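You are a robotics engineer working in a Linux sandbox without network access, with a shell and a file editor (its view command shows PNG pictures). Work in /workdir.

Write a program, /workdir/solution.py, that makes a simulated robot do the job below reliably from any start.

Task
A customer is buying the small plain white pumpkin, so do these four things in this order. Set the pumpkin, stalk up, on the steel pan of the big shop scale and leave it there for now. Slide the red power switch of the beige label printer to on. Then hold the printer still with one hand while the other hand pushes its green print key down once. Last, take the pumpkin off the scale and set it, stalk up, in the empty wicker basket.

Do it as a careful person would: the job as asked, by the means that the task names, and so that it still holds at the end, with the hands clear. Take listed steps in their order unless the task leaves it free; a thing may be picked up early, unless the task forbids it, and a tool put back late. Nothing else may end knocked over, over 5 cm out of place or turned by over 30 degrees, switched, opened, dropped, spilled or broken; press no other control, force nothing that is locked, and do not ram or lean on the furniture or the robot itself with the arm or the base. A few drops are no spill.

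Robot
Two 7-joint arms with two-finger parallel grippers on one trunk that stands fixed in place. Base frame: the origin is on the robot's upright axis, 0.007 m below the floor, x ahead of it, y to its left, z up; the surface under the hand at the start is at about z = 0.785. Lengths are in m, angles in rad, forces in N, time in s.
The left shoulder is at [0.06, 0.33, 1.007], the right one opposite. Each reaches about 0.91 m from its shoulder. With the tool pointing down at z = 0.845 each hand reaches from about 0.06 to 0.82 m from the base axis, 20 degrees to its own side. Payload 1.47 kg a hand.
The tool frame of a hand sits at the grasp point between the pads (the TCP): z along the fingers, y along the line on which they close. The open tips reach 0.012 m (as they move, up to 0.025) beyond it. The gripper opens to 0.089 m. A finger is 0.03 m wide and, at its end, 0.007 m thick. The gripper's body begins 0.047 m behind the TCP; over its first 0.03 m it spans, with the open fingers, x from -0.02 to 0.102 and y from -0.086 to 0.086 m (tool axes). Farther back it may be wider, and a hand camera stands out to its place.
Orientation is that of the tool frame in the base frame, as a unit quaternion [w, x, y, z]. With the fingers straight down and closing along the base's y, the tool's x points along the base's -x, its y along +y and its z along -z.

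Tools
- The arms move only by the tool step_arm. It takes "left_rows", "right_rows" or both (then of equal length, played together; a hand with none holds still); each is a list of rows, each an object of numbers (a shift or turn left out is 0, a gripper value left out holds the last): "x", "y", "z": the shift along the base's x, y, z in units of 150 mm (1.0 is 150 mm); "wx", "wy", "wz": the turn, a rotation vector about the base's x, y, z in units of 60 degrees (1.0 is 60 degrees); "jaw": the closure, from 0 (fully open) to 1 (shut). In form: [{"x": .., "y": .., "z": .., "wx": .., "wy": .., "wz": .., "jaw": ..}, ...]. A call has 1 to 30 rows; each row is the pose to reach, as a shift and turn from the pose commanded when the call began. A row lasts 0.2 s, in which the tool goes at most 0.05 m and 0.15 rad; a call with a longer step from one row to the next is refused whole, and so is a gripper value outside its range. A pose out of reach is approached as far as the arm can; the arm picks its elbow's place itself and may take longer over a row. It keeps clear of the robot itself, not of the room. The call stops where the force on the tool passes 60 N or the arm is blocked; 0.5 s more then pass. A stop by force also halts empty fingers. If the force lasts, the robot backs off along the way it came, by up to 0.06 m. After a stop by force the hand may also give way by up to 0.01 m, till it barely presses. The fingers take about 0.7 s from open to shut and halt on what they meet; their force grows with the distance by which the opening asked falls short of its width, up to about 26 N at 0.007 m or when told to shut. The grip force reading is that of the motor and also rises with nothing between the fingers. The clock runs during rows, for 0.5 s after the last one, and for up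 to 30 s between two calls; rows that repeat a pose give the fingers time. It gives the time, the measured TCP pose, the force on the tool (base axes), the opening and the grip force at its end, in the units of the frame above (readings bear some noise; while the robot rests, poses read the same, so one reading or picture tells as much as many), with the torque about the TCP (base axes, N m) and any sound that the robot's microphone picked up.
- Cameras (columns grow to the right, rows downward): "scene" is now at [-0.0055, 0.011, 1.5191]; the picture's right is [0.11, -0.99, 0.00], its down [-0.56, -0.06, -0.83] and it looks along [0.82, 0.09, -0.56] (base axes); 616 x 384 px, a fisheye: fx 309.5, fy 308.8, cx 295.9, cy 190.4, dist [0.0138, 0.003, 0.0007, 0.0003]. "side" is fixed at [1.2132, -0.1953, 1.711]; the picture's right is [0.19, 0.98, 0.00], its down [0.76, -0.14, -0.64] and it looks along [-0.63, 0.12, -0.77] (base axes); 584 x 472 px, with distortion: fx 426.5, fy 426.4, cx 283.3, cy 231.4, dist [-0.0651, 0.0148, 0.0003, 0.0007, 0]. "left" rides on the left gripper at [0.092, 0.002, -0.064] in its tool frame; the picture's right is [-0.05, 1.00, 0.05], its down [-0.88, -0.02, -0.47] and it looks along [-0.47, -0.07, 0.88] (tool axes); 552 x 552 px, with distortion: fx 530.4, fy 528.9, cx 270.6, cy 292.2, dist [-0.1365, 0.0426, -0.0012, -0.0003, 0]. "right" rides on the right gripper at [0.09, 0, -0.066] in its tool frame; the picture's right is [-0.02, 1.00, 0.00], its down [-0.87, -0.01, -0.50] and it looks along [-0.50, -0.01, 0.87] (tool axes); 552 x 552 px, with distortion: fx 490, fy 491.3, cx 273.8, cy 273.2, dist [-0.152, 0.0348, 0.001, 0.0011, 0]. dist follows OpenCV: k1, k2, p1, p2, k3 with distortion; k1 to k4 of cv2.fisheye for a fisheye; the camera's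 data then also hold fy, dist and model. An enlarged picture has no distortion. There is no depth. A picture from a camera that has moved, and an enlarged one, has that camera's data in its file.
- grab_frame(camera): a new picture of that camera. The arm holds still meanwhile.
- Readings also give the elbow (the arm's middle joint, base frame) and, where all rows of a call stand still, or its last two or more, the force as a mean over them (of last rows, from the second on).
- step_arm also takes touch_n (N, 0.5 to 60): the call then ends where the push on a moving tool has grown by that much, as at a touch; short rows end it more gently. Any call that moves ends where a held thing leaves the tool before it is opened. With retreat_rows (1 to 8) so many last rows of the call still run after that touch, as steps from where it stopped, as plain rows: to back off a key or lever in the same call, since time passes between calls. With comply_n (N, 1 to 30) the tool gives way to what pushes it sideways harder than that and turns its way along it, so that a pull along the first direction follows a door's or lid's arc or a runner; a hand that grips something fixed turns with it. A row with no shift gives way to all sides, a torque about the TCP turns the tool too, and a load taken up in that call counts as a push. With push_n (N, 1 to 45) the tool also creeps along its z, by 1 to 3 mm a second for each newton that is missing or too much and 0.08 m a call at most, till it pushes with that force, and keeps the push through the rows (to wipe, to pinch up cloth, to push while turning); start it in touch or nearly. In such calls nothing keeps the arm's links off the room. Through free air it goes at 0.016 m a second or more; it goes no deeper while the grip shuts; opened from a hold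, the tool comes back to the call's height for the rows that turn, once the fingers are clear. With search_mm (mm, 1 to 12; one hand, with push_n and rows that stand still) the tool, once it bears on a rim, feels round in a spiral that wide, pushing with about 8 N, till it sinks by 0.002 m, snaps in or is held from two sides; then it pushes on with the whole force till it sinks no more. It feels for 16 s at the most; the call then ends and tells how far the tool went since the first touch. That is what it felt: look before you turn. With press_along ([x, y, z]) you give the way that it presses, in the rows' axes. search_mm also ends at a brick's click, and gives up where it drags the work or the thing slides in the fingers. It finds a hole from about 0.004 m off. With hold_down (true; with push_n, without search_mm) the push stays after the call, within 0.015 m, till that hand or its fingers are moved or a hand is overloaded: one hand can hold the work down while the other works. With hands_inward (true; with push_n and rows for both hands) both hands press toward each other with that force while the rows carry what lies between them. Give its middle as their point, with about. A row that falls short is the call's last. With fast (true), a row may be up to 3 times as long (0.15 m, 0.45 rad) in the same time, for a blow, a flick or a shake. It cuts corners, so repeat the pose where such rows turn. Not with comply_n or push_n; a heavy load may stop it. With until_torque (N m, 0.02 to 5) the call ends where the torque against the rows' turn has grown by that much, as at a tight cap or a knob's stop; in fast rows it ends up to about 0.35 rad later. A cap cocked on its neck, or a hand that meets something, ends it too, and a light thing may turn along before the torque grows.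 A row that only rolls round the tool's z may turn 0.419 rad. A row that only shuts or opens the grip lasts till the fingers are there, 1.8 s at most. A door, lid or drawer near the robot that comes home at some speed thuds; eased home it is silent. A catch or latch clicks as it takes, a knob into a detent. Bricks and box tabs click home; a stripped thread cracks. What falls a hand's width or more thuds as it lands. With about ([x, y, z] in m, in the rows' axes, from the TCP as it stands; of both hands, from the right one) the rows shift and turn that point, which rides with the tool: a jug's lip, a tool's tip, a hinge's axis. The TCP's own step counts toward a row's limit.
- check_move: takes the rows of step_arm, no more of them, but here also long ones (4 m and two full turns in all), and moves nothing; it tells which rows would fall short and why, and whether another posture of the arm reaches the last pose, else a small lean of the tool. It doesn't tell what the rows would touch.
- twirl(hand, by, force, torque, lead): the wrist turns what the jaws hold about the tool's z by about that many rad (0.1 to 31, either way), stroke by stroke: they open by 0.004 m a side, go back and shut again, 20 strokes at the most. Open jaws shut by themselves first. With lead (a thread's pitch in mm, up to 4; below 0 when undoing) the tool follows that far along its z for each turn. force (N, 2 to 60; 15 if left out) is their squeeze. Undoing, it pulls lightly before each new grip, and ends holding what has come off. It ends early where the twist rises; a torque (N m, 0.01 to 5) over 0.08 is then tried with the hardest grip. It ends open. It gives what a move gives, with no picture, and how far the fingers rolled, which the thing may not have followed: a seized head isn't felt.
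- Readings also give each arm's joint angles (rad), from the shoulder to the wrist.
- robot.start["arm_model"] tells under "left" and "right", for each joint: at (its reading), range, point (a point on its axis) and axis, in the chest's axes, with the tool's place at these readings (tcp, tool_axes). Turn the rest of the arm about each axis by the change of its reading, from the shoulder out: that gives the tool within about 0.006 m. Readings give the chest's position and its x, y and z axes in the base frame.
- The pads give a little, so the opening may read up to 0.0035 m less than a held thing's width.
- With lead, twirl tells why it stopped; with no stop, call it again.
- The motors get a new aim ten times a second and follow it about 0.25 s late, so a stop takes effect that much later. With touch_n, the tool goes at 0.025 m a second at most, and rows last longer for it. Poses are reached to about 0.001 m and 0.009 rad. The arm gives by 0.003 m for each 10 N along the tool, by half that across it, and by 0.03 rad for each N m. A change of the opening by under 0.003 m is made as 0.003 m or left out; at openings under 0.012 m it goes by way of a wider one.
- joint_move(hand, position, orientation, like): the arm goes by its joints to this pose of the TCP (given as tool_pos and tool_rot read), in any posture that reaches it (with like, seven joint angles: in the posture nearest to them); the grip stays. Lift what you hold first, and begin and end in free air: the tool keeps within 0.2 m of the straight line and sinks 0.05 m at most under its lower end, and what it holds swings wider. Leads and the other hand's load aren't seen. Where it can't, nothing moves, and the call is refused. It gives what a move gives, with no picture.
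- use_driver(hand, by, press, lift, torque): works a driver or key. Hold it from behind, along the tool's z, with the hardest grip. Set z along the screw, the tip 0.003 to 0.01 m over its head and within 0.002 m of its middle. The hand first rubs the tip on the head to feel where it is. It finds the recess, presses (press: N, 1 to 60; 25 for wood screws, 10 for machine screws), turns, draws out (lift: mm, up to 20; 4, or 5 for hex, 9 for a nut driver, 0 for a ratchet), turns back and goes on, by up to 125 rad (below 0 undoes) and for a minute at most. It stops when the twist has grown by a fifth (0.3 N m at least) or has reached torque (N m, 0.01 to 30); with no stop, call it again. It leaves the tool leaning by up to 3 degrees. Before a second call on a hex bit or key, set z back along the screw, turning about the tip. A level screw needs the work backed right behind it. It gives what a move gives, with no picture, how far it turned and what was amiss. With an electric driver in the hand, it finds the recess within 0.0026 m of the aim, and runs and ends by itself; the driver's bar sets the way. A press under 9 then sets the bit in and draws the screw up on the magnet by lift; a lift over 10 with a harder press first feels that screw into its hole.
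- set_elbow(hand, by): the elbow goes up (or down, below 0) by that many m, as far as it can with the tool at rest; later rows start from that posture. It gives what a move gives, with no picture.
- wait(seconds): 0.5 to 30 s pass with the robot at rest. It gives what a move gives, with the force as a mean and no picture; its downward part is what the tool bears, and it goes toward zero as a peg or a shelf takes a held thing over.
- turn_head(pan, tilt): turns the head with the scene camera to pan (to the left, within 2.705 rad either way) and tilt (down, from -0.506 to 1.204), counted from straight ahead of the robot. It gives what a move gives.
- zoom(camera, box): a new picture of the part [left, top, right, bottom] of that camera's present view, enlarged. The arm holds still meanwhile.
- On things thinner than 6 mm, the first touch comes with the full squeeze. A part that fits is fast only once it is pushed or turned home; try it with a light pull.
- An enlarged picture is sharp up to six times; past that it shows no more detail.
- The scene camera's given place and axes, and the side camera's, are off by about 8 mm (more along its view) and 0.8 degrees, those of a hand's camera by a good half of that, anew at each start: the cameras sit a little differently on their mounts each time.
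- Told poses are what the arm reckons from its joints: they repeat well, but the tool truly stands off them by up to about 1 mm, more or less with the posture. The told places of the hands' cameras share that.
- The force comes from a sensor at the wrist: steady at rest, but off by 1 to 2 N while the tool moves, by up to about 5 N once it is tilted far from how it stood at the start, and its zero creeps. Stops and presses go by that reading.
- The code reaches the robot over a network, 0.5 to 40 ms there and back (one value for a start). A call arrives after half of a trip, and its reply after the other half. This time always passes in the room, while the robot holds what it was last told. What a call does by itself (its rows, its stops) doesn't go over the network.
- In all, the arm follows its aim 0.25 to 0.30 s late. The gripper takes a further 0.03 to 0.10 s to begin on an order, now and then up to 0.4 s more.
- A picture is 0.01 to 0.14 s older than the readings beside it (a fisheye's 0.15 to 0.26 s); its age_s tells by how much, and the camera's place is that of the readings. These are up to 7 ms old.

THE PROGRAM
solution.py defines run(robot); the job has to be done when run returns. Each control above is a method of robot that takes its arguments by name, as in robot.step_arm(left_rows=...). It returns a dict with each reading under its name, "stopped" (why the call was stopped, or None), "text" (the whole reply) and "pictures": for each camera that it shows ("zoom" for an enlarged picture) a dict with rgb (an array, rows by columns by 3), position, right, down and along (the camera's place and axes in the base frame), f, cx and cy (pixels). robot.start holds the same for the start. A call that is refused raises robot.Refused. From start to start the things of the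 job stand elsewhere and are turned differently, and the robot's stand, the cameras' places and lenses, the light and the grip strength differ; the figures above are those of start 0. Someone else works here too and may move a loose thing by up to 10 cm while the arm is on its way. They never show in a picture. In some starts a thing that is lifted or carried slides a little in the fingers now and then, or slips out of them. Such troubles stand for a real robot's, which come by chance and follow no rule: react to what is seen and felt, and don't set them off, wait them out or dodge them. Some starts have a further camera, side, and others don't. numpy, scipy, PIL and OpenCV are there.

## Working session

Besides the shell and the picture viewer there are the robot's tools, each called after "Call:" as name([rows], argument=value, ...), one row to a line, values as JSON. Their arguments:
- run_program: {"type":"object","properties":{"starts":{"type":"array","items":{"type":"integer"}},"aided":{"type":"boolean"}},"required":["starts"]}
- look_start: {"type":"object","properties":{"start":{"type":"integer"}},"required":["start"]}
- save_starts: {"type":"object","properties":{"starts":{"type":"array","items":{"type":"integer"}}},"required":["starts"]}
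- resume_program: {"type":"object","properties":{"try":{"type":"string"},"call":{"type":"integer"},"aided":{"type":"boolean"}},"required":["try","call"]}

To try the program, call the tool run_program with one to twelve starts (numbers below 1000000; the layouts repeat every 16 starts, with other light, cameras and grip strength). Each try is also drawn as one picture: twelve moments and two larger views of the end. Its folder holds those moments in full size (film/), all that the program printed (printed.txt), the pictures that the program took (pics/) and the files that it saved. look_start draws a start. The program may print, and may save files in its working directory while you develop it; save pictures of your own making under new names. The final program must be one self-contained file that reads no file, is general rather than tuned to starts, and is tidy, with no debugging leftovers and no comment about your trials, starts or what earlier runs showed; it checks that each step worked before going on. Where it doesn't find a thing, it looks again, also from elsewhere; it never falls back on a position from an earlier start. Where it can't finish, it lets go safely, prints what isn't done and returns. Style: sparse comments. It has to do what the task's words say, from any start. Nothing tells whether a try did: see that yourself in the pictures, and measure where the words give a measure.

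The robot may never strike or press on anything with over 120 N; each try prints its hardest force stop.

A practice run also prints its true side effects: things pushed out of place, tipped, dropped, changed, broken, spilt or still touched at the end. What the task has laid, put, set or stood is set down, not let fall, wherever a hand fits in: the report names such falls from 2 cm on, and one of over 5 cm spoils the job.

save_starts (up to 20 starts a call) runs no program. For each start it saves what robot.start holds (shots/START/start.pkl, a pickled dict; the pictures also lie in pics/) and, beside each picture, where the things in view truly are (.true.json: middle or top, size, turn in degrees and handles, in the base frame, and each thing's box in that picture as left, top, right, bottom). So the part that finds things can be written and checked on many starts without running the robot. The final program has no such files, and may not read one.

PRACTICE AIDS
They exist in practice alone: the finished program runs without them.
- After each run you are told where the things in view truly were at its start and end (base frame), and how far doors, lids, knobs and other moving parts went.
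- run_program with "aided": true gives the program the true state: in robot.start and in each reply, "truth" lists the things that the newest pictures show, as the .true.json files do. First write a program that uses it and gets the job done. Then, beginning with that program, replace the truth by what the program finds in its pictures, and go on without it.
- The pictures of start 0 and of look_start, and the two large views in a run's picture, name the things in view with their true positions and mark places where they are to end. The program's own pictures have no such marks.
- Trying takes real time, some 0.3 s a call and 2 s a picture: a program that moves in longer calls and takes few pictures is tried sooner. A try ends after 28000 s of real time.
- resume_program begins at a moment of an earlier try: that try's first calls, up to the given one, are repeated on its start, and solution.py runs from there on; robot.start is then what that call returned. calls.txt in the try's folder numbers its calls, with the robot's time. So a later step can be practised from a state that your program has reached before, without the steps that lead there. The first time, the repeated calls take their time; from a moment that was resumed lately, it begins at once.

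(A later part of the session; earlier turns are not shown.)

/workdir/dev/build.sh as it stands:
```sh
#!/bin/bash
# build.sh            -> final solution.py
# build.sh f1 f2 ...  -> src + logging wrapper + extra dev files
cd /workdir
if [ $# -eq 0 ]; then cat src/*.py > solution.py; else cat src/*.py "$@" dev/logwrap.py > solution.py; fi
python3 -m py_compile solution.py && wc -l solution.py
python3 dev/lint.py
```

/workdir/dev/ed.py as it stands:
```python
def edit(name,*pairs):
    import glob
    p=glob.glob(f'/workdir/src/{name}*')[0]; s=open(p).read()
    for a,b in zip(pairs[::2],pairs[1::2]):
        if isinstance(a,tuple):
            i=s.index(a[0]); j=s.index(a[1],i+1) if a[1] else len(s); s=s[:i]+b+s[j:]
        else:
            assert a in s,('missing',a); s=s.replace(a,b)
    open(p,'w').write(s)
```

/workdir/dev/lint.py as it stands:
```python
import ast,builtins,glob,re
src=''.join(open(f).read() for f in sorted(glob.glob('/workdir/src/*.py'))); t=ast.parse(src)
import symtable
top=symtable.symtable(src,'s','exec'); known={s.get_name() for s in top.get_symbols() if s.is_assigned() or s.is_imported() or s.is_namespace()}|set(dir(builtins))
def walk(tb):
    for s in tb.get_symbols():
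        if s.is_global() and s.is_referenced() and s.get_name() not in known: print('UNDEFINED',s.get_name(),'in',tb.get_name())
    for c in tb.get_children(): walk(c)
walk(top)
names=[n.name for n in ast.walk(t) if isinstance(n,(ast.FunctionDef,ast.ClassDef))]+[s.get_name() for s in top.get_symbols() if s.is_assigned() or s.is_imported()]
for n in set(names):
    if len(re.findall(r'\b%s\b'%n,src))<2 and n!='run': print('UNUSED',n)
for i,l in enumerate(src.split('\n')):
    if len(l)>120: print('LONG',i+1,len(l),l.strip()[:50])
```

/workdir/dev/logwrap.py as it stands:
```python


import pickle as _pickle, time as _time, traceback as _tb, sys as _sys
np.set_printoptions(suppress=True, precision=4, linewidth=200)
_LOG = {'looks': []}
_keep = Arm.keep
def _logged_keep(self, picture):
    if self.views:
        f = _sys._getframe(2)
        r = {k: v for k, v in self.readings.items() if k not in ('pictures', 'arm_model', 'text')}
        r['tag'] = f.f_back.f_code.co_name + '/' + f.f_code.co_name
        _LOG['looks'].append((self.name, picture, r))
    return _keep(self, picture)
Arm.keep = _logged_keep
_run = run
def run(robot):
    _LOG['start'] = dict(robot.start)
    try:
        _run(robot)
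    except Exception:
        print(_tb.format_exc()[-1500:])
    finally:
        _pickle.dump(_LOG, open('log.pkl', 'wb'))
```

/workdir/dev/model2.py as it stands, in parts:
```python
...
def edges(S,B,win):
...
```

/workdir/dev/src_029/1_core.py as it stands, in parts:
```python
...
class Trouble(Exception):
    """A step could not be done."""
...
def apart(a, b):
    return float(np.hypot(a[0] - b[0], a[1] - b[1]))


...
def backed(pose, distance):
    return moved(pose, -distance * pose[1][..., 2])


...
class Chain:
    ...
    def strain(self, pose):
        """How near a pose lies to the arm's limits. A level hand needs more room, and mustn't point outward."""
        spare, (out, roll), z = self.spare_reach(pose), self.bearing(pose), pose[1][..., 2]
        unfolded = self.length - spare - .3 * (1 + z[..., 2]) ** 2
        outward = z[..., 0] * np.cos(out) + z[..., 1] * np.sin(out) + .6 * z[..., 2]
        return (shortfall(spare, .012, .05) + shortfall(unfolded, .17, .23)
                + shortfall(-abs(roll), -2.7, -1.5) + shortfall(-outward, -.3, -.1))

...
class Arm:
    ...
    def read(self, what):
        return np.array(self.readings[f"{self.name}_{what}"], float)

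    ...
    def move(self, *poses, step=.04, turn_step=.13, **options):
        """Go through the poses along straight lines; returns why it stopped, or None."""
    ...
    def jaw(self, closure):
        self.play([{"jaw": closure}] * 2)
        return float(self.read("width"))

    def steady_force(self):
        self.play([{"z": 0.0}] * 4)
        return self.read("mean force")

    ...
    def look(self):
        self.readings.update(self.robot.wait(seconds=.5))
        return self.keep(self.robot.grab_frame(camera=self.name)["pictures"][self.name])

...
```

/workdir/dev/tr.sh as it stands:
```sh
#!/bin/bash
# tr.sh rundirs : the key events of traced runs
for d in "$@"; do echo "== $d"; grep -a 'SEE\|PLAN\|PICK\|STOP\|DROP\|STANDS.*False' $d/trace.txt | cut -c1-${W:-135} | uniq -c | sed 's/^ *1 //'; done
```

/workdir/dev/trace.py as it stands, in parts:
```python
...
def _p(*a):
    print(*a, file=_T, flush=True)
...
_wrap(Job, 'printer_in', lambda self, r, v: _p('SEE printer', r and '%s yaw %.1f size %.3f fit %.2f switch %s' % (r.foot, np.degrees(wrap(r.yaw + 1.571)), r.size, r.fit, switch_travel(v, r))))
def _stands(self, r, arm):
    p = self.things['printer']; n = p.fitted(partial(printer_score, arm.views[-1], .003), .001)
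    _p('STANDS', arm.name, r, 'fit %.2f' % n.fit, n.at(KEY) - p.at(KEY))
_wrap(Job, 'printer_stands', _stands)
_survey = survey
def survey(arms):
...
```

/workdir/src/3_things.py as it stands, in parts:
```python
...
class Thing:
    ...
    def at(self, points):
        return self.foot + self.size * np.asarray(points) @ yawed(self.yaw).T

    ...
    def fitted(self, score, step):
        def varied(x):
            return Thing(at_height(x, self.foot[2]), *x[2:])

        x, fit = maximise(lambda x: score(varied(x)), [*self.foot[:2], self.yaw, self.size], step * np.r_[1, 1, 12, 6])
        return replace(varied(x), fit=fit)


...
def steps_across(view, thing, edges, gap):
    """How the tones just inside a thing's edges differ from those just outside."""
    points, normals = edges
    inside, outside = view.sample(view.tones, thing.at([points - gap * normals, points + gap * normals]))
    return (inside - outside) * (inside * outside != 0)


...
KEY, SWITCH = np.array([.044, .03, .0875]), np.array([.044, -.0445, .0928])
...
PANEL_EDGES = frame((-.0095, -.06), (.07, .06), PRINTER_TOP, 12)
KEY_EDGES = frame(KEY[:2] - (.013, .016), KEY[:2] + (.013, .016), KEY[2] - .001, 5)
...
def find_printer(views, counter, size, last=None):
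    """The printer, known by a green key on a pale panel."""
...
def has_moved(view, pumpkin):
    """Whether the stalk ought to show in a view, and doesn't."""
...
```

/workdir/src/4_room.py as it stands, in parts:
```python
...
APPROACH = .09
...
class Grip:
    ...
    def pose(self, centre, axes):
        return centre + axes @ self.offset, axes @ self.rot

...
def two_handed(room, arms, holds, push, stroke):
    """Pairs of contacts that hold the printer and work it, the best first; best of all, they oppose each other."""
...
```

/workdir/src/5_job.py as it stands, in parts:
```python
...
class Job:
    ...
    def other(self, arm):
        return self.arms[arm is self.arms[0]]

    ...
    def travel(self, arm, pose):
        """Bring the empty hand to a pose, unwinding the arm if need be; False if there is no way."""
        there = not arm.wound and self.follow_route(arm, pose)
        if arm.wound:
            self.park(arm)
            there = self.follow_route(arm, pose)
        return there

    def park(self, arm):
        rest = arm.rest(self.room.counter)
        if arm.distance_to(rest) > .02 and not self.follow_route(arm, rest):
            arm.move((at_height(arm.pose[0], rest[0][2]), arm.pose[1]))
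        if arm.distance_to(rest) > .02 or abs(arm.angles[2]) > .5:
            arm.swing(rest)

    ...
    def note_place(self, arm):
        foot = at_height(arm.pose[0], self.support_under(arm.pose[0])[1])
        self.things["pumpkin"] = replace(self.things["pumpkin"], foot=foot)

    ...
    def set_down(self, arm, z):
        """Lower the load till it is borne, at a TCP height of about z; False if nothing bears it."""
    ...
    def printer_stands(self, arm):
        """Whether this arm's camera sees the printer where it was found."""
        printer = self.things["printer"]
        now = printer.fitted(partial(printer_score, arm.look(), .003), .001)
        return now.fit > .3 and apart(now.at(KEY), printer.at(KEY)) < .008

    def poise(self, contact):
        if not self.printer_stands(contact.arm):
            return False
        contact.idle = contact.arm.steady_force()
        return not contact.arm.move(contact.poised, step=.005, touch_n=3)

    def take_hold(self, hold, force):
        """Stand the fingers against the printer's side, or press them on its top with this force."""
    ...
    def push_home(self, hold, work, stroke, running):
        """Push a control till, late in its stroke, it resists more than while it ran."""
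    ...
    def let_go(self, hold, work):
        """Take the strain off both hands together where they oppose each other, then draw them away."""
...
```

```bash
cd /workdir/dev && python3 - <<'E'
from ed import edit
edit('3', ("def printer_score(", "def find_printer("), '''def printer_edges(view, gap, thing):
    """How clearly the panel and the key stand out at each point of their edges."""
    return (steps_across(view, thing, PANEL_EDGES, gap) @ [1, 0, -1],
            steps_across(view, thing, KEY_EDGES, gap) @ [-.5, -1, 0])


def printer_score(view, gap, thing):
    return sum(np.tanh(steps / .5).sum() / max(np.count_nonzero(steps), .6 * len(steps))
               for steps in printer_edges(view, gap, thing))


def printer_moved(view, printer):
    now = printer.fitted(partial(printer_score, view, .003), .001)
    steps = np.concatenate(printer_edges(view, .002, now))
    return (steps > .08).sum() < .45 * np.count_nonzero(steps) or apart(now.at(KEY), printer.at(KEY)) > .008


''', "def has_moved(", "def pumpkin_moved(",
"np.percentile(abs(np.diff(light)).mean(1), 25) > .07", "np.percentile(light.std(1), 25) > .1")
edit('4', "self.beside, self.free = np.inf, None", "self.beside, self.free, self.balked = np.inf, None, []",
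"""    def route(self, chain""", '''    def wariness(self, poses):
        """A cost for poses like those that a hand didn't get to before."""
        return sum(3 * (np.linalg.norm(poses[0] - place, axis=1) < .02) * ((poses[1] * rot).sum((1, 2)) > 2.9)
                   for place, rot in self.balked)

    def route(self, chain''',
""".min(1) - floor, .006, .015)
""", """.min(1) - floor, .006, .015) + room.wariness(pose)
""",
"arm.chain.strain(backed(poses, APPROACH))\n", "arm.chain.strain(backed(poses, APPROACH)) + room.wariness(poses)\n")
edit('5', """        if not arm.move(backed(pose, .06), step=.005, touch_n=4) and not has_moved(arm.look(), pumpkin):
""", """        if arm.move(backed(pose, .06), step=.005, touch_n=4) or pumpkin_moved(arm.look(), pumpkin):
            self.room.balked.append(pose)
        else:
""",
("    def printer_stands(", "    def take_hold("), '''    def poise(self, contact):
        """Bring the shut fingers up to a contact; False if the printer has moved or something is in the way."""
        arm = contact.arm
        if self.travel(arm, backed(contact.poised, APPROACH)) and not printer_moved(arm.look(), self.things["printer"]):
            contact.idle = arm.steady_force()
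            if not arm.move(contact.poised, step=.005, touch_n=3):
                return True
        self.room.balked.append(contact.pose)
        return False

''',
("        for hold, work in two_handed(", "        self.let_go(hold, work)"), '''        hold, work = two_handed(self.room, self.arms, holds, push, stroke)
        self.park(work.arm)
        hold.arm.jaw(1)
        work.arm.jaw(1)
        done = (self.poise(hold) and self.take_hold(hold, hold_force)
                and self.poise(work) and self.push_home(hold, work, stroke, least_force))
''')
edit('4', "Pairs of contacts that hold the printer and work it, the best first; best of all, they oppose each other.", "The best pair of contacts to hold the printer and work it; best of all, they oppose each other.",
"""            yield first, second
""", """            return first, second
    raise Trouble("both hands can't get at the printer")
""")
E
python3 - <<'E'
s=open('/workdir/dev/trace.py').read()
i=s.index('def _stands'); j=s.index('_survey = survey')
s=s[:i]+'''_pm, _km = printer_moved, pumpkin_moved
def printer_moved(v, p):
    r = _pm(v, p); n = p.fitted(partial(printer_score, v, .003), .001); st = np.concatenate(printer_edges(v, .002, n))
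    _p('STANDS', not r, 'share %.2f' % ((st > .08).sum() / max(1, np.count_nonzero(st))), n.at(KEY) - p.at(KEY)); return r
def pumpkin_moved(v, p):
    r = _km(v, p); _p('STANDS pumpkin', not r); return r
'''+s[j:]
open('/workdir/dev/trace.py','w').write(s)
E
cd ..; sed -n '/def switch_on/,/def stand_clear/p' src/5_job.py; dev/build.sh dev/trace.py
```

```text
    def switch_on(self):
        for force in (0, 0, 12, 24, 36, None):
            if self.switch_is_on():
                return
            if force is None:
                raise Trouble("the switch doesn't go to on")
            printer = self.things["printer"]
            way, rots = yawed(printer.yaw)[:, 1], finger_postures(printer.yaw)
            holds = [pushing(rots, printer.at(FAR_WALL), -way), pressing(rots, printer.at((.011, .015, PRINTER_TOP)))]
            self.work_printer(holds, pushing(rots, printer.at(SWITCH_SIDE), way),
                              SWITCH_STROKE * printer.size, 30, force)

    def print_label(self):
        for _ in range(5):
            printer, _ = self.search("printer", self.printer_in)
            rots = finger_postures(printer.yaw)
            holds = [pressing(rots, spot) for spot in printer.at(grid(.011, (-.015, -.04), PRINTER_TOP))]
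            if self.work_printer(holds, pressing(rots, printer.at(KEY)), KEY_STROKE * printer.size, 14, 15):
                return
        raise Trouble("the print key doesn't go down")

    def stand_clear(self):
1597 solution.py
```

Call:
run_program(starts=[50,52,53,54,56,58,59,61,62,105])

```text
start 50: the program ran to its end; ended at 487 s after 282 calls; force stops 0; side effects: none; picture: runs/033_start50/film.png
truly, at the start (base frame, m): white pumpkin middle [0.458, -0.196, 0.754], turned 92.0 degrees; shop scale pan top [0.777, -0.153, 0.825], turned -89.0 degrees; power switch of the label printer middle [0.235, -0.104, 0.805], slid to 0.0 (shut 0.0, open 0.015); label printer middle [0.275, -0.15, 0.76], turned -94.0 degrees; print key middle [0.23, -0.176, 0.804], slid to -0.0 (shut 0.0, open 0.004); basket top [0.287, 0.234, 0.731], turned -92.0 degrees; lid of the label printer middle [0.325, -0.153, 0.801], turned to -0.0 degrees (shut 0.0, open 105.0); wicker basket middle [0.287, 0.234, 0.781], turned -92.0 degrees
truly, at the end (base frame, m): white pumpkin middle [0.287, 0.231, 0.762], turned 157.0 degrees; shop scale pan top [0.777, -0.153, 0.825], turned -89.0 degrees; power switch of the label printer middle [0.233, -0.124, 0.805], slid to 0.0154 (shut 0.0, open 0.015); label printer middle [0.275, -0.154, 0.76], turned -93.0 degrees; print key middle [0.23, -0.181, 0.804], slid to -0.0 (shut 0.0, open 0.004); basket top [0.287, 0.234, 0.731], turned -92.0 degrees; lid middle [0.558, 0.634, 0.826], turned -89.0 degrees; seed tub middle [0.558, 0.634, 0.775], turned -89.0 degrees
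truly, parts that move: power switch of the label printer slides from 0 (shut) to 15 (open) mm: 0 at the start, 0 to 15.4 on the way, 15.4 at the end; print key slides from 0 (shut) to 4 (open) mm: -0 at the start, -0 to 3.9 on the way, -0 at the end; lid of the label printer turns from 0 (shut) to 105 (open) degrees: -0 at the start, -0 to -0 on the way, -0 at the end; shop scale tare button slides from 0 (shut) to 2 (open) mm: -0 at the start, -0 to -0 on the way, -0 at the end; lid of the ink pad turns from 0 (shut) to 180 (open) degrees: 180 at the start, 180 to 180 on the way, 180 at the end
Done.

start 52: the program ran to its end; ended at 420 s after 248 calls; force stops 0; side effects: none; picture: runs/033_start52/film.png
truly, at the start (base frame, m): white pumpkin middle [0.439, -0.296, 0.741], turned -26.0 degrees; shop scale pan top [0.795, -0.1, 0.809], turned -94.0 degrees; power switch of the label printer middle [0.332, 0.096, 0.79], slid to 0.0 (shut 0.0, open 0.015); label printer middle [0.375, 0.057, 0.746], turned -87.0 degrees; print key middle [0.335, 0.027, 0.789], slid to -0.0 (shut 0.0, open 0.004); basket top [0.396, 0.387, 0.719], turned -94.0 degrees; flask cup middle [0.685, 0.256, 0.926], turned -140.0 degrees; lid of the label printer middle [0.423, 0.059, 0.786], turned to -0.0 degrees (shut 0.0, open 105.0); wicker basket middle [0.396, 0.387, 0.767], turned -94.0 degrees; vacuum flask middle [0.685, 0.256, 0.829], turned -140.0 degrees; rubber stamp middle [0.567, 0.281, 0.748], turned -13.0 degrees; ink pad middle [0.561, 0.156, 0.718], turned -102.0 degrees; shop scale tare button middle [0.64, -0.145, 0.771], slid to -0.0 (shut 0.0, open 0.002); order card middle [0.549, 0.037, 0.712], turned -105.0 degrees; lid of the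 ink pad middle [0.627, 0.141, 0.713], turned to 180.0 degrees (shut 0.0, open 180.0)
truly, at the end (base frame, m): white pumpkin middle [0.396, 0.362, 0.748], turned -26.0 degrees; shop scale pan top [0.795, -0.1, 0.809], turned -94.0 degrees; power switch of the label printer middle [0.331, 0.076, 0.79], slid to 0.0148 (shut 0.0, open 0.015); label printer middle [0.374, 0.053, 0.746], turned -85.0 degrees; print key middle [0.335, 0.022, 0.789], slid to -0.0 (shut 0.0, open 0.004); basket top [0.396, 0.387, 0.719], turned -94.0 degrees; funnel middle [0.407, -0.488, 0.769], turned 66.0 degrees
truly, parts that move: power switch of the label printer slides from 0 (shut) to 15 (open) mm: 0 at the start, 0 to 14.8 on the way, 14.8 at the end; print key slides from 0 (shut) to 4 (open) mm: -0 at the start, -0 to 3.7 on the way, -0 at the end; lid of the label printer turns from 0 (shut) to 105 (open) degrees: -0 at the start, -0 to -0 on the way, -0 at the end; shop scale tare button slides from 0 (shut) to 2 (open) mm: -0 at the start, -0 to -0 on the way, -0 at the end; lid of the ink pad turns from 0 (shut) to 180 (open) degrees: 180 at the start, 180 to 180 on the way, 180 at the end
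Done.

start 53: the program ran to its end; ended at 2521 s after 2129 calls; force stops 0; side effects: none; picture: runs/033_start53/film.png
truly, at the start (base frame, m): white pumpkin middle [0.57, -0.172, 0.748], turned 150.0 degrees; shop scale pan top [0.845, -0.082, 0.817], turned -85.0 degrees; power switch of the label printer middle [0.403, -0.035, 0.798], slid to -0.0 (shut 0.0, open 0.015); label printer middle [0.351, -0.062, 0.754], turned 163.0 degrees; print key middle [0.336, -0.014, 0.797], slid to -0.0 (shut 0.0, open 0.004); basket top [0.338, 0.381, 0.727], turned -90.0 degrees; lid of the label printer middle [0.336, -0.109, 0.794], turned to -0.0 degrees (shut 0.0, open 105.0); rubber stamp middle [0.528, 0.29, 0.756], turned -61.0 degrees; wicker basket middle [0.338, 0.381, 0.775], turned -90.0 degrees; ink pad middle [0.536, 0.152, 0.726], turned -85.0 degrees; lid of the ink pad middle [0.603, 0.158, 0.721], turned to 180.0 degrees (shut 0.0, open 180.0); order card middle [0.577, 0.015, 0.719], turned -96.0 degrees; sponge middle [0.649, 0.349, 0.734]
truly, at the end (base frame, m): white pumpkin middle [0.335, 0.376, 0.756], turned -132.0 degrees; shop scale pan top [0.845, -0.082, 0.817], turned -85.0 degrees; power switch of the label printer middle [0.387, -0.029, 0.798], slid to 0.015 (shut 0.0, open 0.015); label printer middle [0.349, -0.062, 0.754], turned 164.0 degrees; print key middle [0.334, -0.014, 0.797], slid to -0.0 (shut 0.0, open 0.004); basket top [0.338, 0.381, 0.727], turned -90.0 degrees; lid middle [0.578, 0.689, 0.819], turned -78.0 degrees
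truly, parts that move: power switch of the label printer slides from 0 (shut) to 15 (open) mm: -0 at the start, -0 to 15 on the way, 15 at the end; print key slides from 0 (shut) to 4 (open) mm: -0 at the start, -0 to 3.7 on the way, -0 at the end; lid of the label printer turns from 0 (shut) to 105 (open) degrees: -0 at the start, -0 to -0 on the way, -0 at the end; lid of the ink pad turns from 0 (shut) to 180 (open) degrees: 180 at the start, 180 to 180 on the way, 180 at the end; shop scale tare button slides from 0 (shut) to 2 (open) mm: -0 at the start, -0 to -0 on the way, -0 at the end
Held up: the pumpkin sticks in the hand.
Done.

start 54: the program ran to its end; ended at 409 s after 243 calls; force stops 0; side effects: none; picture: runs/033_start54/film.png
truly, at the start (base frame, m): white pumpkin middle [0.275, -0.325, 0.815], turned -92.0 degrees; shop scale pan top [0.87, -0.114, 0.891], turned -96.0 degrees; power switch of the label printer middle [0.401, 0.128, 0.869], slid to 0.0 (shut 0.0, open 0.016); label printer middle [0.426, 0.068, 0.821], turned -112.0 degrees; print key middle [0.373, 0.057, 0.868], slid to -0.0 (shut 0.0, open 0.004); basket top [0.417, 0.455, 0.791], turned -92.0 degrees; lid of the label printer middle [0.476, 0.049, 0.865], turned to -0.0 degrees (shut 0.0, open 105.0)
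truly, at the end (base frame, m): white pumpkin middle [0.438, 0.42, 0.823], turned -149.0 degrees; shop scale pan top [0.87, -0.114, 0.891], turned -96.0 degrees; power switch of the label printer middle [0.394, 0.112, 0.869], slid to 0.0164 (shut 0.0, open 0.016); label printer middle [0.426, 0.068, 0.821], turned -111.0 degrees; print key middle [0.372, 0.056, 0.868], slid to -0.0 (shut 0.0, open 0.004); basket top [0.417, 0.455, 0.791], turned -92.0 degrees
truly, parts that move: power switch of the label printer slides from 0 (shut) to 16 (open) mm: 0 at the start, 0 to 16.4 on the way, 16.4 at the end; print key slides from 0 (shut) to 4 (open) mm: -0 at the start, -0 to 4.1 on the way, -0 at the end; lid of the label printer turns from 0 (shut) to 105 (open) degrees: -0 at the start, -0 to -0 on the way, -0 at the end; shop scale tare button slides from 0 (shut) to 2 (open) mm: -0 at the start, -0 to -0 on the way, -0 at the end; lid of the ink pad turns from 0 (shut) to 180 (open) degrees: 180 at the start, 180 to 180 on the way, 180 at the end
Done.

start 56: the program ran to its end; ended at 440 s after 270 calls; force stops 0; side effects: none; picture: runs/033_start56/film.png
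truly, at the start (base frame, m): white pumpkin middle [0.325, -0.16, 0.755], turned -4.0 degrees; shop scale pan top [0.825, -0.07, 0.825], turned -84.0 degrees; power switch of the label printer middle [0.363, -0.007, 0.805], slid to 0.0 (shut 0.0, open 0.015); label printer middle [0.319, 0.035, 0.761], turned 91.0 degrees; print key middle [0.361, 0.065, 0.804], slid to -0.0 (shut 0.0, open 0.004); basket top [0.329, 0.312, 0.733], turned 96.0 degrees; lid of the label printer middle [0.269, 0.034, 0.801], turned to -0.0 degrees (shut 0.0, open 105.0); wicker basket middle [0.329, 0.312, 0.782], turned 96.0 degrees; rubber stamp middle [0.521, 0.267, 0.762], turned -26.0 degrees; ink pad middle [0.542, 0.162, 0.732], turned -86.0 degrees; onion squash middle [0.517, -0.369, 0.787], turned -41.0 degrees
truly, at the end (base frame, m): white pumpkin middle [0.332, 0.314, 0.763], turned -33.0 degrees; shop scale pan top [0.825, -0.07, 0.825], turned -84.0 degrees; power switch of the label printer middle [0.362, 0.009, 0.805], slid to 0.0152 (shut 0.0, open 0.015); label printer middle [0.319, 0.035, 0.761], turned 91.0 degrees; print key middle [0.361, 0.065, 0.804], slid to -0.0 (shut 0.0, open 0.004); lid middle [0.581, 0.715, 0.826], turned -82.0 degrees
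truly, parts that move: power switch of the label printer slides from 0 (shut) to 15 (open) mm: 0 at the start, 0 to 15.2 on the way, 15.2 at the end; print key slides from 0 (shut) to 4 (open) mm: -0 at the start, -0 to 3.8 on the way, -0 at the end; lid of the label printer turns from 0 (shut) to 105 (open) degrees: -0 at the start, -0 to -0 on the way, -0 at the end; shop scale tare button slides from 0 (shut) to 2 (open) mm: -0 at the start, -0 to -0 on the way, -0 at the end; lid of the ink pad turns from 0 (shut) to 180 (open) degrees: 180 at the start, 180 to 180 on the way, 180 at the end
Done.

start 58: the program ran to its end; ended at 458 s after 270 calls; force stops 0; side effects: none; picture: runs/033_start58/film.png
truly, at the start (base frame, m): white pumpkin middle [0.485, -0.305, 0.728], turned -55.0 degrees; shop scale pan top [0.831, -0.132, 0.796], turned -86.0 degrees; power switch of the label printer middle [0.359, -0.1, 0.777], slid to 0.0 (shut 0.0, open 0.015); label printer middle [0.41, -0.129, 0.733], turned -75.0 degrees; print key middle [0.377, -0.167, 0.776], slid to -0.0 (shut 0.0, open 0.004); basket top [0.369, 0.297, 0.706], turned -86.0 degrees; lid of the label printer middle [0.457, -0.117, 0.773], turned to -0.0 degrees (shut 0.0, open 105.0); ink pad middle [0.562, 0.097, 0.705], turned -119.0 degrees; wicker basket middle [0.369, 0.297, 0.754], turned -86.0 degrees; order card middle [0.568, -0.029, 0.699], turned -97.0 degrees
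truly, at the end (base frame, m): white pumpkin middle [0.365, 0.297, 0.735], turned -38.0 degrees; shop scale pan top [0.831, -0.132, 0.796], turned -86.0 degrees; power switch of the label printer middle [0.362, -0.118, 0.777], slid to 0.0149 (shut 0.0, open 0.015); label printer middle [0.41, -0.133, 0.734], turned -74.0 degrees; print key middle [0.378, -0.171, 0.776], slid to -0.0 (shut 0.0, open 0.004); basket top [0.369, 0.298, 0.706], turned -86.0 degrees; onion squash middle [0.39, 0.616, 0.759], turned 114.0 degrees; lid middle [0.561, 0.625, 0.797], turned -52.0 degrees
truly, parts that move: power switch of the label printer slides from 0 (shut) to 15 (open) mm: 0 at the start, 0 to 14.9 on the way, 14.9 at the end; print key slides from 0 (shut) to 4 (open) mm: -0 at the start, -0 to 3.7 on the way, -0 at the end; lid of the label printer turns from 0 (shut) to 105 (open) degrees: -0 at the start, -0 to -0 on the way, -0 at the end; shop scale tare button slides from 0 (shut) to 2 (open) mm: -0 at the start, -0 to -0 on the way, -0 at the end; lid of the ink pad turns from 0 (shut) to 180 (open) degrees: 180 at the start, 180 to 180 on the way, 180 at the end
Done.

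start 59: the program ran to its end; ended at 413 s after 255 calls; force stops 0; side effects: none; picture: runs/033_start59/film.png
truly, at the start (base frame, m): white pumpkin middle [0.317, -0.251, 0.776], turned 125.0 degrees; shop scale pan top [0.825, -0.246, 0.848], turned -97.0 degrees; power switch of the label printer middle [0.363, 0.05, 0.828], slid to -0.0 (shut 0.0, open 0.016); label printer middle [0.412, 0.012, 0.782], turned -82.0 degrees; print key middle [0.373, -0.023, 0.827], slid to -0.0 (shut 0.0, open 0.004); basket top [0.434, 0.288, 0.753], turned -97.0 degrees; lid of the label printer middle [0.462, 0.02, 0.823], turned to -0.0 degrees (shut 0.0, open 105.0); wicker basket middle [0.434, 0.288, 0.804], turned -97.0 degrees; order card middle [0.574, -0.088, 0.746], turned -108.0 degrees; rubber stamp middle [0.587, 0.176, 0.784], turned -65.0 degrees; shop scale tare button middle [0.66, -0.285, 0.808], slid to -0.0 (shut 0.0, open 0.002)
truly, at the end (base frame, m): white pumpkin middle [0.433, 0.289, 0.784], turned 158.0 degrees; shop scale pan top [0.825, -0.246, 0.848], turned -97.0 degrees; power switch of the label printer middle [0.364, 0.033, 0.828], slid to 0.0156 (shut 0.0, open 0.016); label printer middle [0.411, 0.012, 0.782], turned -81.0 degrees; print key middle [0.372, -0.024, 0.827], slid to -0.0 (shut 0.0, open 0.004); basket top [0.434, 0.288, 0.753], turned -97.0 degrees; acorn squash middle [0.409, 0.621, 0.794], turned -52.0 degrees; funnel middle [0.437, -0.497, 0.806], turned -83.0 degrees
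truly, parts that move: power switch of the label printer slides from 0 (shut) to 16 (open) mm: -0 at the start, -0 to 15.6 on the way, 15.6 at the end; print key slides from 0 (shut) to 4 (open) mm: -0 at the start, -0 to 3.9 on the way, -0 at the end; lid of the label printer turns from 0 (shut) to 105 (open) degrees: -0 at the start, -0 to -0 on the way, -0 at the end; shop scale tare button slides from 0 (shut) to 2 (open) mm: -0 at the start, -0 to -0 on the way, -0 at the end; lid of the ink pad turns from 0 (shut) to 180 (open) degrees: 180 at the start, 180 to 180 on the way, 180 at the end
Done.

start 61: the program ran to its end; ended at 452 s after 263 calls; force stops 0; side effects: none; picture: runs/033_start61/film.png
truly, at the start (base frame, m): white pumpkin middle [0.35, -0.344, 0.744], turned 169.0 degrees; shop scale pan top [0.81, -0.154, 0.813], turned -86.0 degrees; power switch of the label printer middle [0.369, -0.124, 0.794], slid to -0.0 (shut 0.0, open 0.015); label printer middle [0.317, -0.094, 0.75], turned 105.0 degrees; print key middle [0.35, -0.056, 0.793], slid to -0.0 (shut 0.0, open 0.004); basket top [0.347, 0.282, 0.722], turned -86.0 degrees; lid of the label printer middle [0.27, -0.107, 0.79], turned to -0.0 degrees (shut 0.0, open 105.0); lid middle [0.508, -0.528, 0.814], turned -136.0 degrees; rubber stamp middle [0.511, 0.203, 0.751], turned -54.0 degrees; wicker basket middle [0.347, 0.282, 0.771], turned -86.0 degrees; shop scale tare button middle [0.661, -0.219, 0.775], slid to -0.0 (shut 0.0, open 0.002); order card middle [0.545, -0.048, 0.715], turned -97.0 degrees; ink pad middle [0.584, 0.115, 0.722], turned -57.0 degrees; seed tub middle [0.508, -0.528, 0.765], turned -136.0 degrees
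truly, at the end (base frame, m): white pumpkin middle [0.34, 0.281, 0.752], turned 142.0 degrees; shop scale pan top [0.81, -0.154, 0.813], turned -86.0 degrees; power switch of the label printer middle [0.365, -0.109, 0.794], slid to 0.015 (shut 0.0, open 0.015); label printer middle [0.318, -0.094, 0.75], turned 106.0 degrees; print key middle [0.35, -0.055, 0.793], slid to -0.0 (shut 0.0, open 0.004); basket top [0.347, 0.282, 0.722], turned -86.0 degrees; lid middle [0.508, -0.528, 0.814], turned -136.0 degrees; seed tub middle [0.508, -0.528, 0.765], turned -136.0 degrees
truly, parts that move: power switch of the label printer slides from 0 (shut) to 15 (open) mm: -0 at the start, -0 to 15 on the way, 15 at the end; print key slides from 0 (shut) to 4 (open) mm: -0 at the start, -0 to 3.7 on the way, -0 at the end; lid of the label printer turns from 0 (shut) to 105 (open) degrees: -0 at the start, -0 to -0 on the way, -0 at the end; shop scale tare button slides from 0 (shut) to 2 (open) mm: -0 at the start, -0 to -0 on the way, -0 at the end; lid of the ink pad turns from 0 (shut) to 180 (open) degrees: 180 at the start, 180 to 180 on the way, 180 at the end
Done.

start 62: the program ran to its end; ended at 461 s after 261 calls; force stops 0; side effects: none; picture: runs/033_start62/film.png
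truly, at the start (base frame, m): white pumpkin middle [0.507, -0.325, 0.822], turned 84.0 degrees; shop scale pan top [0.797, -0.26, 0.898], turned -95.0 degrees; power switch of the label printer middle [0.339, -0.156, 0.876], slid to 0.0 (shut 0.0, open 0.017); label printer middle [0.275, -0.143, 0.828], turned 123.0 degrees; print key middle [0.296, -0.092, 0.875], slid to -0.0 (shut 0.0, open 0.004); basket top [0.359, 0.291, 0.797], turned -95.0 degrees; flask cup middle [0.514, -0.513, 1.029], turned 91.0 degrees; lid of the label printer middle [0.229, -0.173, 0.872], turned to -0.0 degrees (shut 0.0, open 105.0); vacuum flask middle [0.514, -0.513, 0.92], turned 91.0 degrees; shop scale tare button middle [0.623, -0.308, 0.856], slid to -0.0 (shut 0.0, open 0.002); onion squash middle [0.316, -0.505, 0.857], turned -107.0 degrees; order card middle [0.524, -0.102, 0.789], turned -106.0 degrees; rubber stamp middle [0.53, 0.172, 0.83], turned -52.0 degrees; ink pad middle [0.54, 0.038, 0.796], turned -59.0 degrees
truly, at the end (base frame, m): white pumpkin middle [0.384, 0.284, 0.83], turned -140.0 degrees; shop scale pan top [0.797, -0.26, 0.898], turned -95.0 degrees; power switch of the label printer middle [0.33, -0.143, 0.876], slid to 0.0166 (shut 0.0, open 0.017); label printer middle [0.275, -0.143, 0.828], turned 123.0 degrees; print key middle [0.296, -0.092, 0.875], slid to -0.0 (shut 0.0, open 0.004); basket top [0.359, 0.291, 0.797], turned -95.0 degrees; flask cup middle [0.514, -0.513, 1.029], turned 91.0 degrees; vacuum flask middle [0.514, -0.513, 0.92], turned 91.0 degrees; onion squash middle [0.316, -0.505, 0.857], turned -107.0 degrees
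truly, parts that move: power switch of the label printer slides from 0 (shut) to 17 (open) mm: 0 at the start, 0 to 16.6 on the way, 16.6 at the end; print key slides from 0 (shut) to 4 (open) mm: -0 at the start, -0 to 4.1 on the way, -0 at the end; lid of the label printer turns from 0 (shut) to 105 (open) degrees: -0 at the start, -0 to -0 on the way, -0 at the end; shop scale tare button slides from 0 (shut) to 2 (open) mm: -0 at the start, -0 to -0 on the way, -0 at the end; lid of the ink pad turns from 0 (shut) to 180 (open) degrees: 180 at the start, 180 to 180 on the way, 180 at the end
Done.

start 105: the program ran to its end; ended at 464 s after 265 calls; force stops 0; side effects: none; picture: runs/033_start105/film.png
truly, at the start (base frame, m): white pumpkin middle [0.408, -0.143, 0.84], turned -166.0 degrees; shop scale pan top [0.834, -0.017, 0.918], turned -93.0 degrees; power switch of the label printer middle [0.269, 0.068, 0.896], slid to 0.0 (shut 0.0, open 0.017); label printer middle [0.284, 0.133, 0.846], turned 32.0 degrees; print key middle [0.336, 0.11, 0.895], slid to -0.0 (shut 0.0, open 0.004); basket top [0.37, 0.529, 0.815], turned -93.0 degrees; lid of the label printer middle [0.255, 0.18, 0.891], turned to -0.0 degrees (shut 0.0, open 105.0); shop scale tare button middle [0.658, -0.071, 0.875], slid to -0.0 (shut 0.0, open 0.002); wicker basket middle [0.37, 0.529, 0.87], turned -93.0 degrees; rubber stamp middle [0.544, 0.42, 0.848], turned -61.0 degrees; order card middle [0.551, 0.135, 0.807], turned -104.0 degrees
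truly, at the end (base frame, m): white pumpkin middle [0.338, 0.499, 0.848], turned 102.0 degrees; shop scale pan top [0.834, -0.017, 0.918], turned -93.0 degrees; power switch of the label printer middle [0.283, 0.077, 0.896], slid to 0.0169 (shut 0.0, open 0.017); label printer middle [0.285, 0.133, 0.846], turned 32.0 degrees; print key middle [0.336, 0.11, 0.895], slid to -0.0 (shut 0.0, open 0.004); wicker basket middle [0.37, 0.529, 0.87], turned -93.0 degrees
truly, parts that move: power switch of the label printer slides from 0 (shut) to 17 (open) mm: 0 at the start, 0 to 16.9 on the way, 16.9 at the end; print key slides from 0 (shut) to 4 (open) mm: -0 at the start, -0 to 4.2 on the way, -0 at the end; lid of the label printer turns from 0 (shut) to 105 (open) degrees: -0 at the start, -0 to -0 on the way, -0 at the end; shop scale tare button slides from 0 (shut) to 2 (open) mm: -0 at the start, -0 to -0 on the way, -0 at the end; lid of the ink pad turns from 0 (shut) to 180 (open) degrees: 180 at the start, 180 to 180 on the way, 180 at the end
Done.
```

```bash
cd /workdir; rm -rf dev/src_033; cp -r src dev/src_033; W=150 dev/tr.sh runs/033_start53 | head -30; n=$(grep -a -n -m1 'set_down<release' runs/033_start53/trace.txt | cut -d: -f1); sed -n "$((n-28)),$((n+14))p" runs/033_start53/trace.txt | sed 's/ oF.*j3//' | cut -c1-150
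```

```text
== runs/033_start53
SEE pumpkin [ 0.5711 -0.1709  0.7181] t0 yaw 150 size 0.942 fit 0.97
PLAN right lean 0 tilt 26 grasp [ 0.5739 -0.1681  0.7353] side 1 to [ 0.8141 -0.1177  0.8316] endtilt 26 top 0.880
PICK True lean 0 tilt 26 side 1 size 0.942 w/s 0.0852 off(tool) [  5.8  -0.1 -12.8] grip 27.4
 135.2 r carry<bring_pumpkin 2  p [ 0.5779 -0.1674  0.8011] F [-0.2 -0.9  8.6] w 0.0454 oF [-0.  0. -0.] j3 0.5  STOP stopped in row 2 (right hand): t
SEE pumpkin [ 0.5738 -0.177   0.7183] t0 yaw 153 size 0.940 fit 0.98
PLAN right lean 0 tilt 26 grasp [ 0.5764 -0.1741  0.7354] side 1 to [ 0.8063 -0.0865  0.8313] endtilt 26 top 0.880
PICK True lean 0 tilt 26 side 1 size 0.940 w/s 0.0854 off(tool) [  5.5  -0.1 -12.4] grip 27.9
2192.9 r carry<bring_pumpkin 2  p [ 0.5766 -0.1742  0.8102] F [-1.1 -0.2 -0.7] w 0.0 oF [0. 1. 0.] j3 0.6  STOP stopped in row 2 (right hand): the hel
SEE pumpkin [ 0.5778 -0.2063  0.7183] t9 yaw 180 size 0.938 fit 0.93
SEE pumpkin [ 0.5776 -0.2062  0.7183] t9 yaw 180 size 0.937 fit 0.94
PLAN right lean 0 tilt 27 grasp [ 0.5796 -0.2027  0.7422] side 1 to [ 0.8065 -0.0867  0.8381] endtilt 27 top 0.887
PICK True lean 0 tilt 27 side 1 size 0.937 w/s 0.0857 off(tool) [  5.1   1.7 -11.6] grip 27.3
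SEE pumpkin [ 0.8071 -0.0898  0.8179] t0 yaw 138 size 0.937 fit 0.99
SEE printer [ 0.3503 -0.0628  0.7183] yaw 163.1 size 0.936 fit 1.65 switch -0.015624999999999471
SEE printer [ 0.3491 -0.0621  0.7183] yaw 163.8 size 0.936 fit 1.65 switch 0.9843750000000013
SEE printer [ 0.3493 -0.062   0.7183] yaw 163.8 size 0.935 fit 1.64 switch 0.9843750000000013
SEE pumpkin [ 0.8074 -0.0899  0.8178] t0 yaw 137 size 0.937 fit 1.00
PLAN right lean 16 tilt 31 grasp [ 0.8106 -0.0876  0.8485] side 1 to [0.3355 0.385  0.7572] endtilt 31 top 0.904
PICK True lean 16 tilt 31 side 1 size 0.937 w/s 0.0861 off(tool) [ 4.7  2.9 -9.3] grip 27.7
SEE pumpkin [0.3341 0.3778 0.7275] t0 yaw -132 size 0.937 fit 0.91
  41.5 l look_around 6  p [0.5377 0.3361 1.3629] F [-0.5  0.1  0. ] w 0.089 0.0  
  44.0 l look_around 5  p [0.3558 0.2868 1.41  ] F [ 0.  -0.1 -0.7] w 0.089 -0.1  
  47.6 l look_around 6  p [0.5146 0.1553 1.3629] F [-0.5  0.3 -0.3] w 0.089 0.1  
  51.1 l look_around 6  p [0.3578 0.1141 1.3847] F [-0.6  0.  -0.2] w 0.089 -0.1  
SURVEY counter 0.7181 scale [ 0.8441 -0.0837] 5 0.913 0.44; basket [0.338  0.3818] -0 0.916 0.47; printer [ 0.35   -0.0626] 73 0.942 1.11; pumpkin [ 0
 105.4 r follow_route<travel 22  p [ 0.5341 -0.1897  0.8912] F [ 0.2 -0.4 -0.1] w 0.089 0.6  
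 106.1 r follow_route<travel 1  p [ 0.533  -0.1902  0.8898] F [ 0.2 -0.2  0. ] w 0.089 0.6  
SEE pumpkin [ 0.5711 -0.1709  0.7181] t0 yaw 150 size 0.942 fit 0.97
 115.3 r follow_route<travel 7  p [ 0.5448 -0.1969  0.8562] F [ 0.2 -0.1 -0.6] w 0.089 0.7  
 116.5 r follow_route<travel 3  p [ 0.5458 -0.1971  0.815 ] F [ 0.1 -0.3  0. ] w 0.089 0.7  
PLAN right lean 0 tilt 26 grasp [ 0.5739 -0.1681  0.7353] side 1 to [ 0.8141 -0.1177  0.8316] endtilt 26 top 0.880
 117.4 r jaw<bring_pumpkin 2  p [ 0.5456 -0.1972  0.8152] F [ 0.1 -0.6  0. ] w 0.089 0.7  
 118.7 r steady_force<bring_pumpkin 4  p [ 0.5456 -0.1972  0.8151] F [ 0.1 -0.5 -0.1] w 0.089 0.7  
 120.4 r pick<bring_pumpkin 6 {'touch_n': 4} p [ 0.5537 -0.1869  0.7883] F [ 0.3 -0.3 -0.3] w 0.089 0.6  
STANDS pumpkin True
 124.2 r pick<bring_pumpkin 11 {'touch_n': 5} p [ 0.5682 -0.174   0.7519] F [ 0.3 -0.6 -0.6] w 0.089 0.6  
 128.2 r pick<bring_pumpkin 20 {'touch_n': 6} p [ 0.5744 -0.1685  0.738 ] F [ 0.  -0.2  1.2] w 0.089 0.5  TOUCH
 129.9 r jaw<pick 2  p [ 0.5739 -0.169   0.7408] F [-1.2 -1.6  7.9] w 0.0803 0.5  
 131.0 r pick<bring_pumpkin 3  p [ 0.5734 -0.1687  0.7495] F [-0.1 -0.2 -2. ] w 0.0803 0.5  
 132.3 r steady_force<load 4  p [ 0.5734 -0.1685  0.7493] F [-0.1  0.  -2.6] w 0.0803 0.5  
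PICK True lean 0 tilt 26 side 1 size 0.942 w/s 0.0852 off(tool) [  5.8  -0.1 -12.8] grip 27.4
 133.7 r carry<bring_pumpkin 4  p [ 0.5739 -0.1683  0.7697] F [ 0.1 -0.1 -2.9] w 0.0803 0.5  
 135.2 r carry<bring_pumpkin 2  p [ 0.5779 -0.1674  0.8011] F [-0.2 -0.9  8.6] w 0.0454 0.5  STOP stopped in row 2 (right hand): the held thing left t
 136.7 r steady_force<landed 4  p [ 0.5793 -0.1671  0.8055] F [-0.8  1.6 17.9] w 0.0147 0.5  
 139.2 r jaw<release 2  p [ 0.5798 -0.1674  0.8058] F [ 0.  -0.3  0. ] w 0.089 0.5  
 140.3 r release<carry 3  p [ 0.5751 -0.1676  0.8018] F [ 0.2  0.1 -0.5] w 0.089 0.5  
 141.6 r steady_force<load 4  p [ 0.5752 -0.1677  0.8018] F [ 0.1  0.  -0.3] w 0.089 0.5  
 142.9 r steady_force<load 4  p [ 0.5752 -0.1677  0.8018] F [ 0.1  0.3 -0.4] w 0.089 0.5  
 145.5 r set_down<release 10 {'touch_n': 2} p [ 0.5754 -0.1676  0.7916] F [ 0.   0.1 -0.1] w 0.089 0.5  
 146.2 r set_down<release 1  p [ 0.5753 -0.1681  0.7902] F [0.2 0.4 0. ] w 0.089 0.5  
 147.5 r steady_force<load 4  p [ 0.5753 -0.1681  0.7902] F [ 0.3  0.5 -0.2] w 0.089 0.5  
 148.2 r set_down<release 1  p [ 0.5755 -0.1679  0.789 ] F [ 0.1  0.1 -0.6] w 0.089 0.5  
 149.6 r steady_force<load 4  p [ 0.5755 -0.1679  0.7891] F [ 0.   0.  -0.2] w 0.089 0.5  
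 150.3 r set_down<release 1  p [ 0.5756 -0.168   0.7876] F [ 0.1 -0.1 -0.5] w 0.089 0.5  
 151.6 r steady_force<load 4  p [ 0.5756 -0.168   0.7876] F [ 0.2 -0.1 -0.7] w 0.089 0.5  
 152.7 r set_down<release 3 {'touch_n': 2} p [ 0.5756 -0.1679  0.7903] F [ 0.5 -0.1 -0.4] w 0.089 0.5  
 153.5 r set_down<release 1  p [ 0.5755 -0.1679  0.7894] F [ 0.2 -0.2  0. ] w 0.089 0.5  
 154.8 r steady_force<load 4  p [ 0.5755 -0.168   0.7895] F [ 0.1 -0.2 -0.2] w 0.089 0.5  
 155.5 r set_down<release 1  p [ 0.5757 -0.1682  0.7884] F [ 0.1  0.  -0.3] w 0.089 0.5  
 156.8 r steady_force<load 4  p [ 0.5756 -0.1682  0.7882] F [ 0.1 -0.1 -0.3] w 0.089 0.5  
 157.6 r set_down<release 1  p [ 0.5756 -0.168   0.7875] F [0.1 0.1 0.3] w 0.089 0.5  
 158.9 r steady_force<load 4  p [ 0.5754 -0.168   0.7874] F [ 0.2 -0.1  0.4] w 0.089 0.5  
 160.0 r set_down<release 3 {'touch_n': 2} p [ 0.5753 -0.1681  0.7907] F [ 0.1  0.  -0.4] w 0.089 0.5  
```

```bash
cd /workdir/dev && python3 - <<'E'
from ed import edit
edit('1', """    def load(self):
""", """    def tare(self, weight=0.0):
        self.unladen = self.steady_force()[2] + weight

    def load(self):
""")
edit('5', """            arm.unladen, carried = arm.steady_force()[2], False
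""", """            arm.tare()
            carried = False
""",
("        def landed(pose):", "        stopped = (arm.move(path[1]"), '''        def holding():
            return arm.read("width") > least

        def landed(pose):
            arm.tare(weight)
            return not holding() or self.set_down(arm, pose[0][2])

''',
"""(stopped and arm.read("width") > least)""", "(stopped and holding())",
"""        held = arm.read("width") > least
        self.note_place(arm)
""", """        held = holding()
        if not held:
            arm.jaw(0)
            arm.tare()
        self.note_place(arm)
""",
"""                self.set_down(arm, start[2])
""", """                if not self.set_down(arm, start[2]):
                    break
""")
E
cd ..; dev/build.sh dev/trace.py; python3 -c "
import random; random.seed(5)
print([random.randrange(100,60000)*16+k for k in range(16)])"
```

```text
1607 solution.py
[654752, 269441, 779410, 377539, 835412, 725589, 883990, 777431, 685304, 557385, 32010, 882779, 489852, 815261, 262750, 682111]
```

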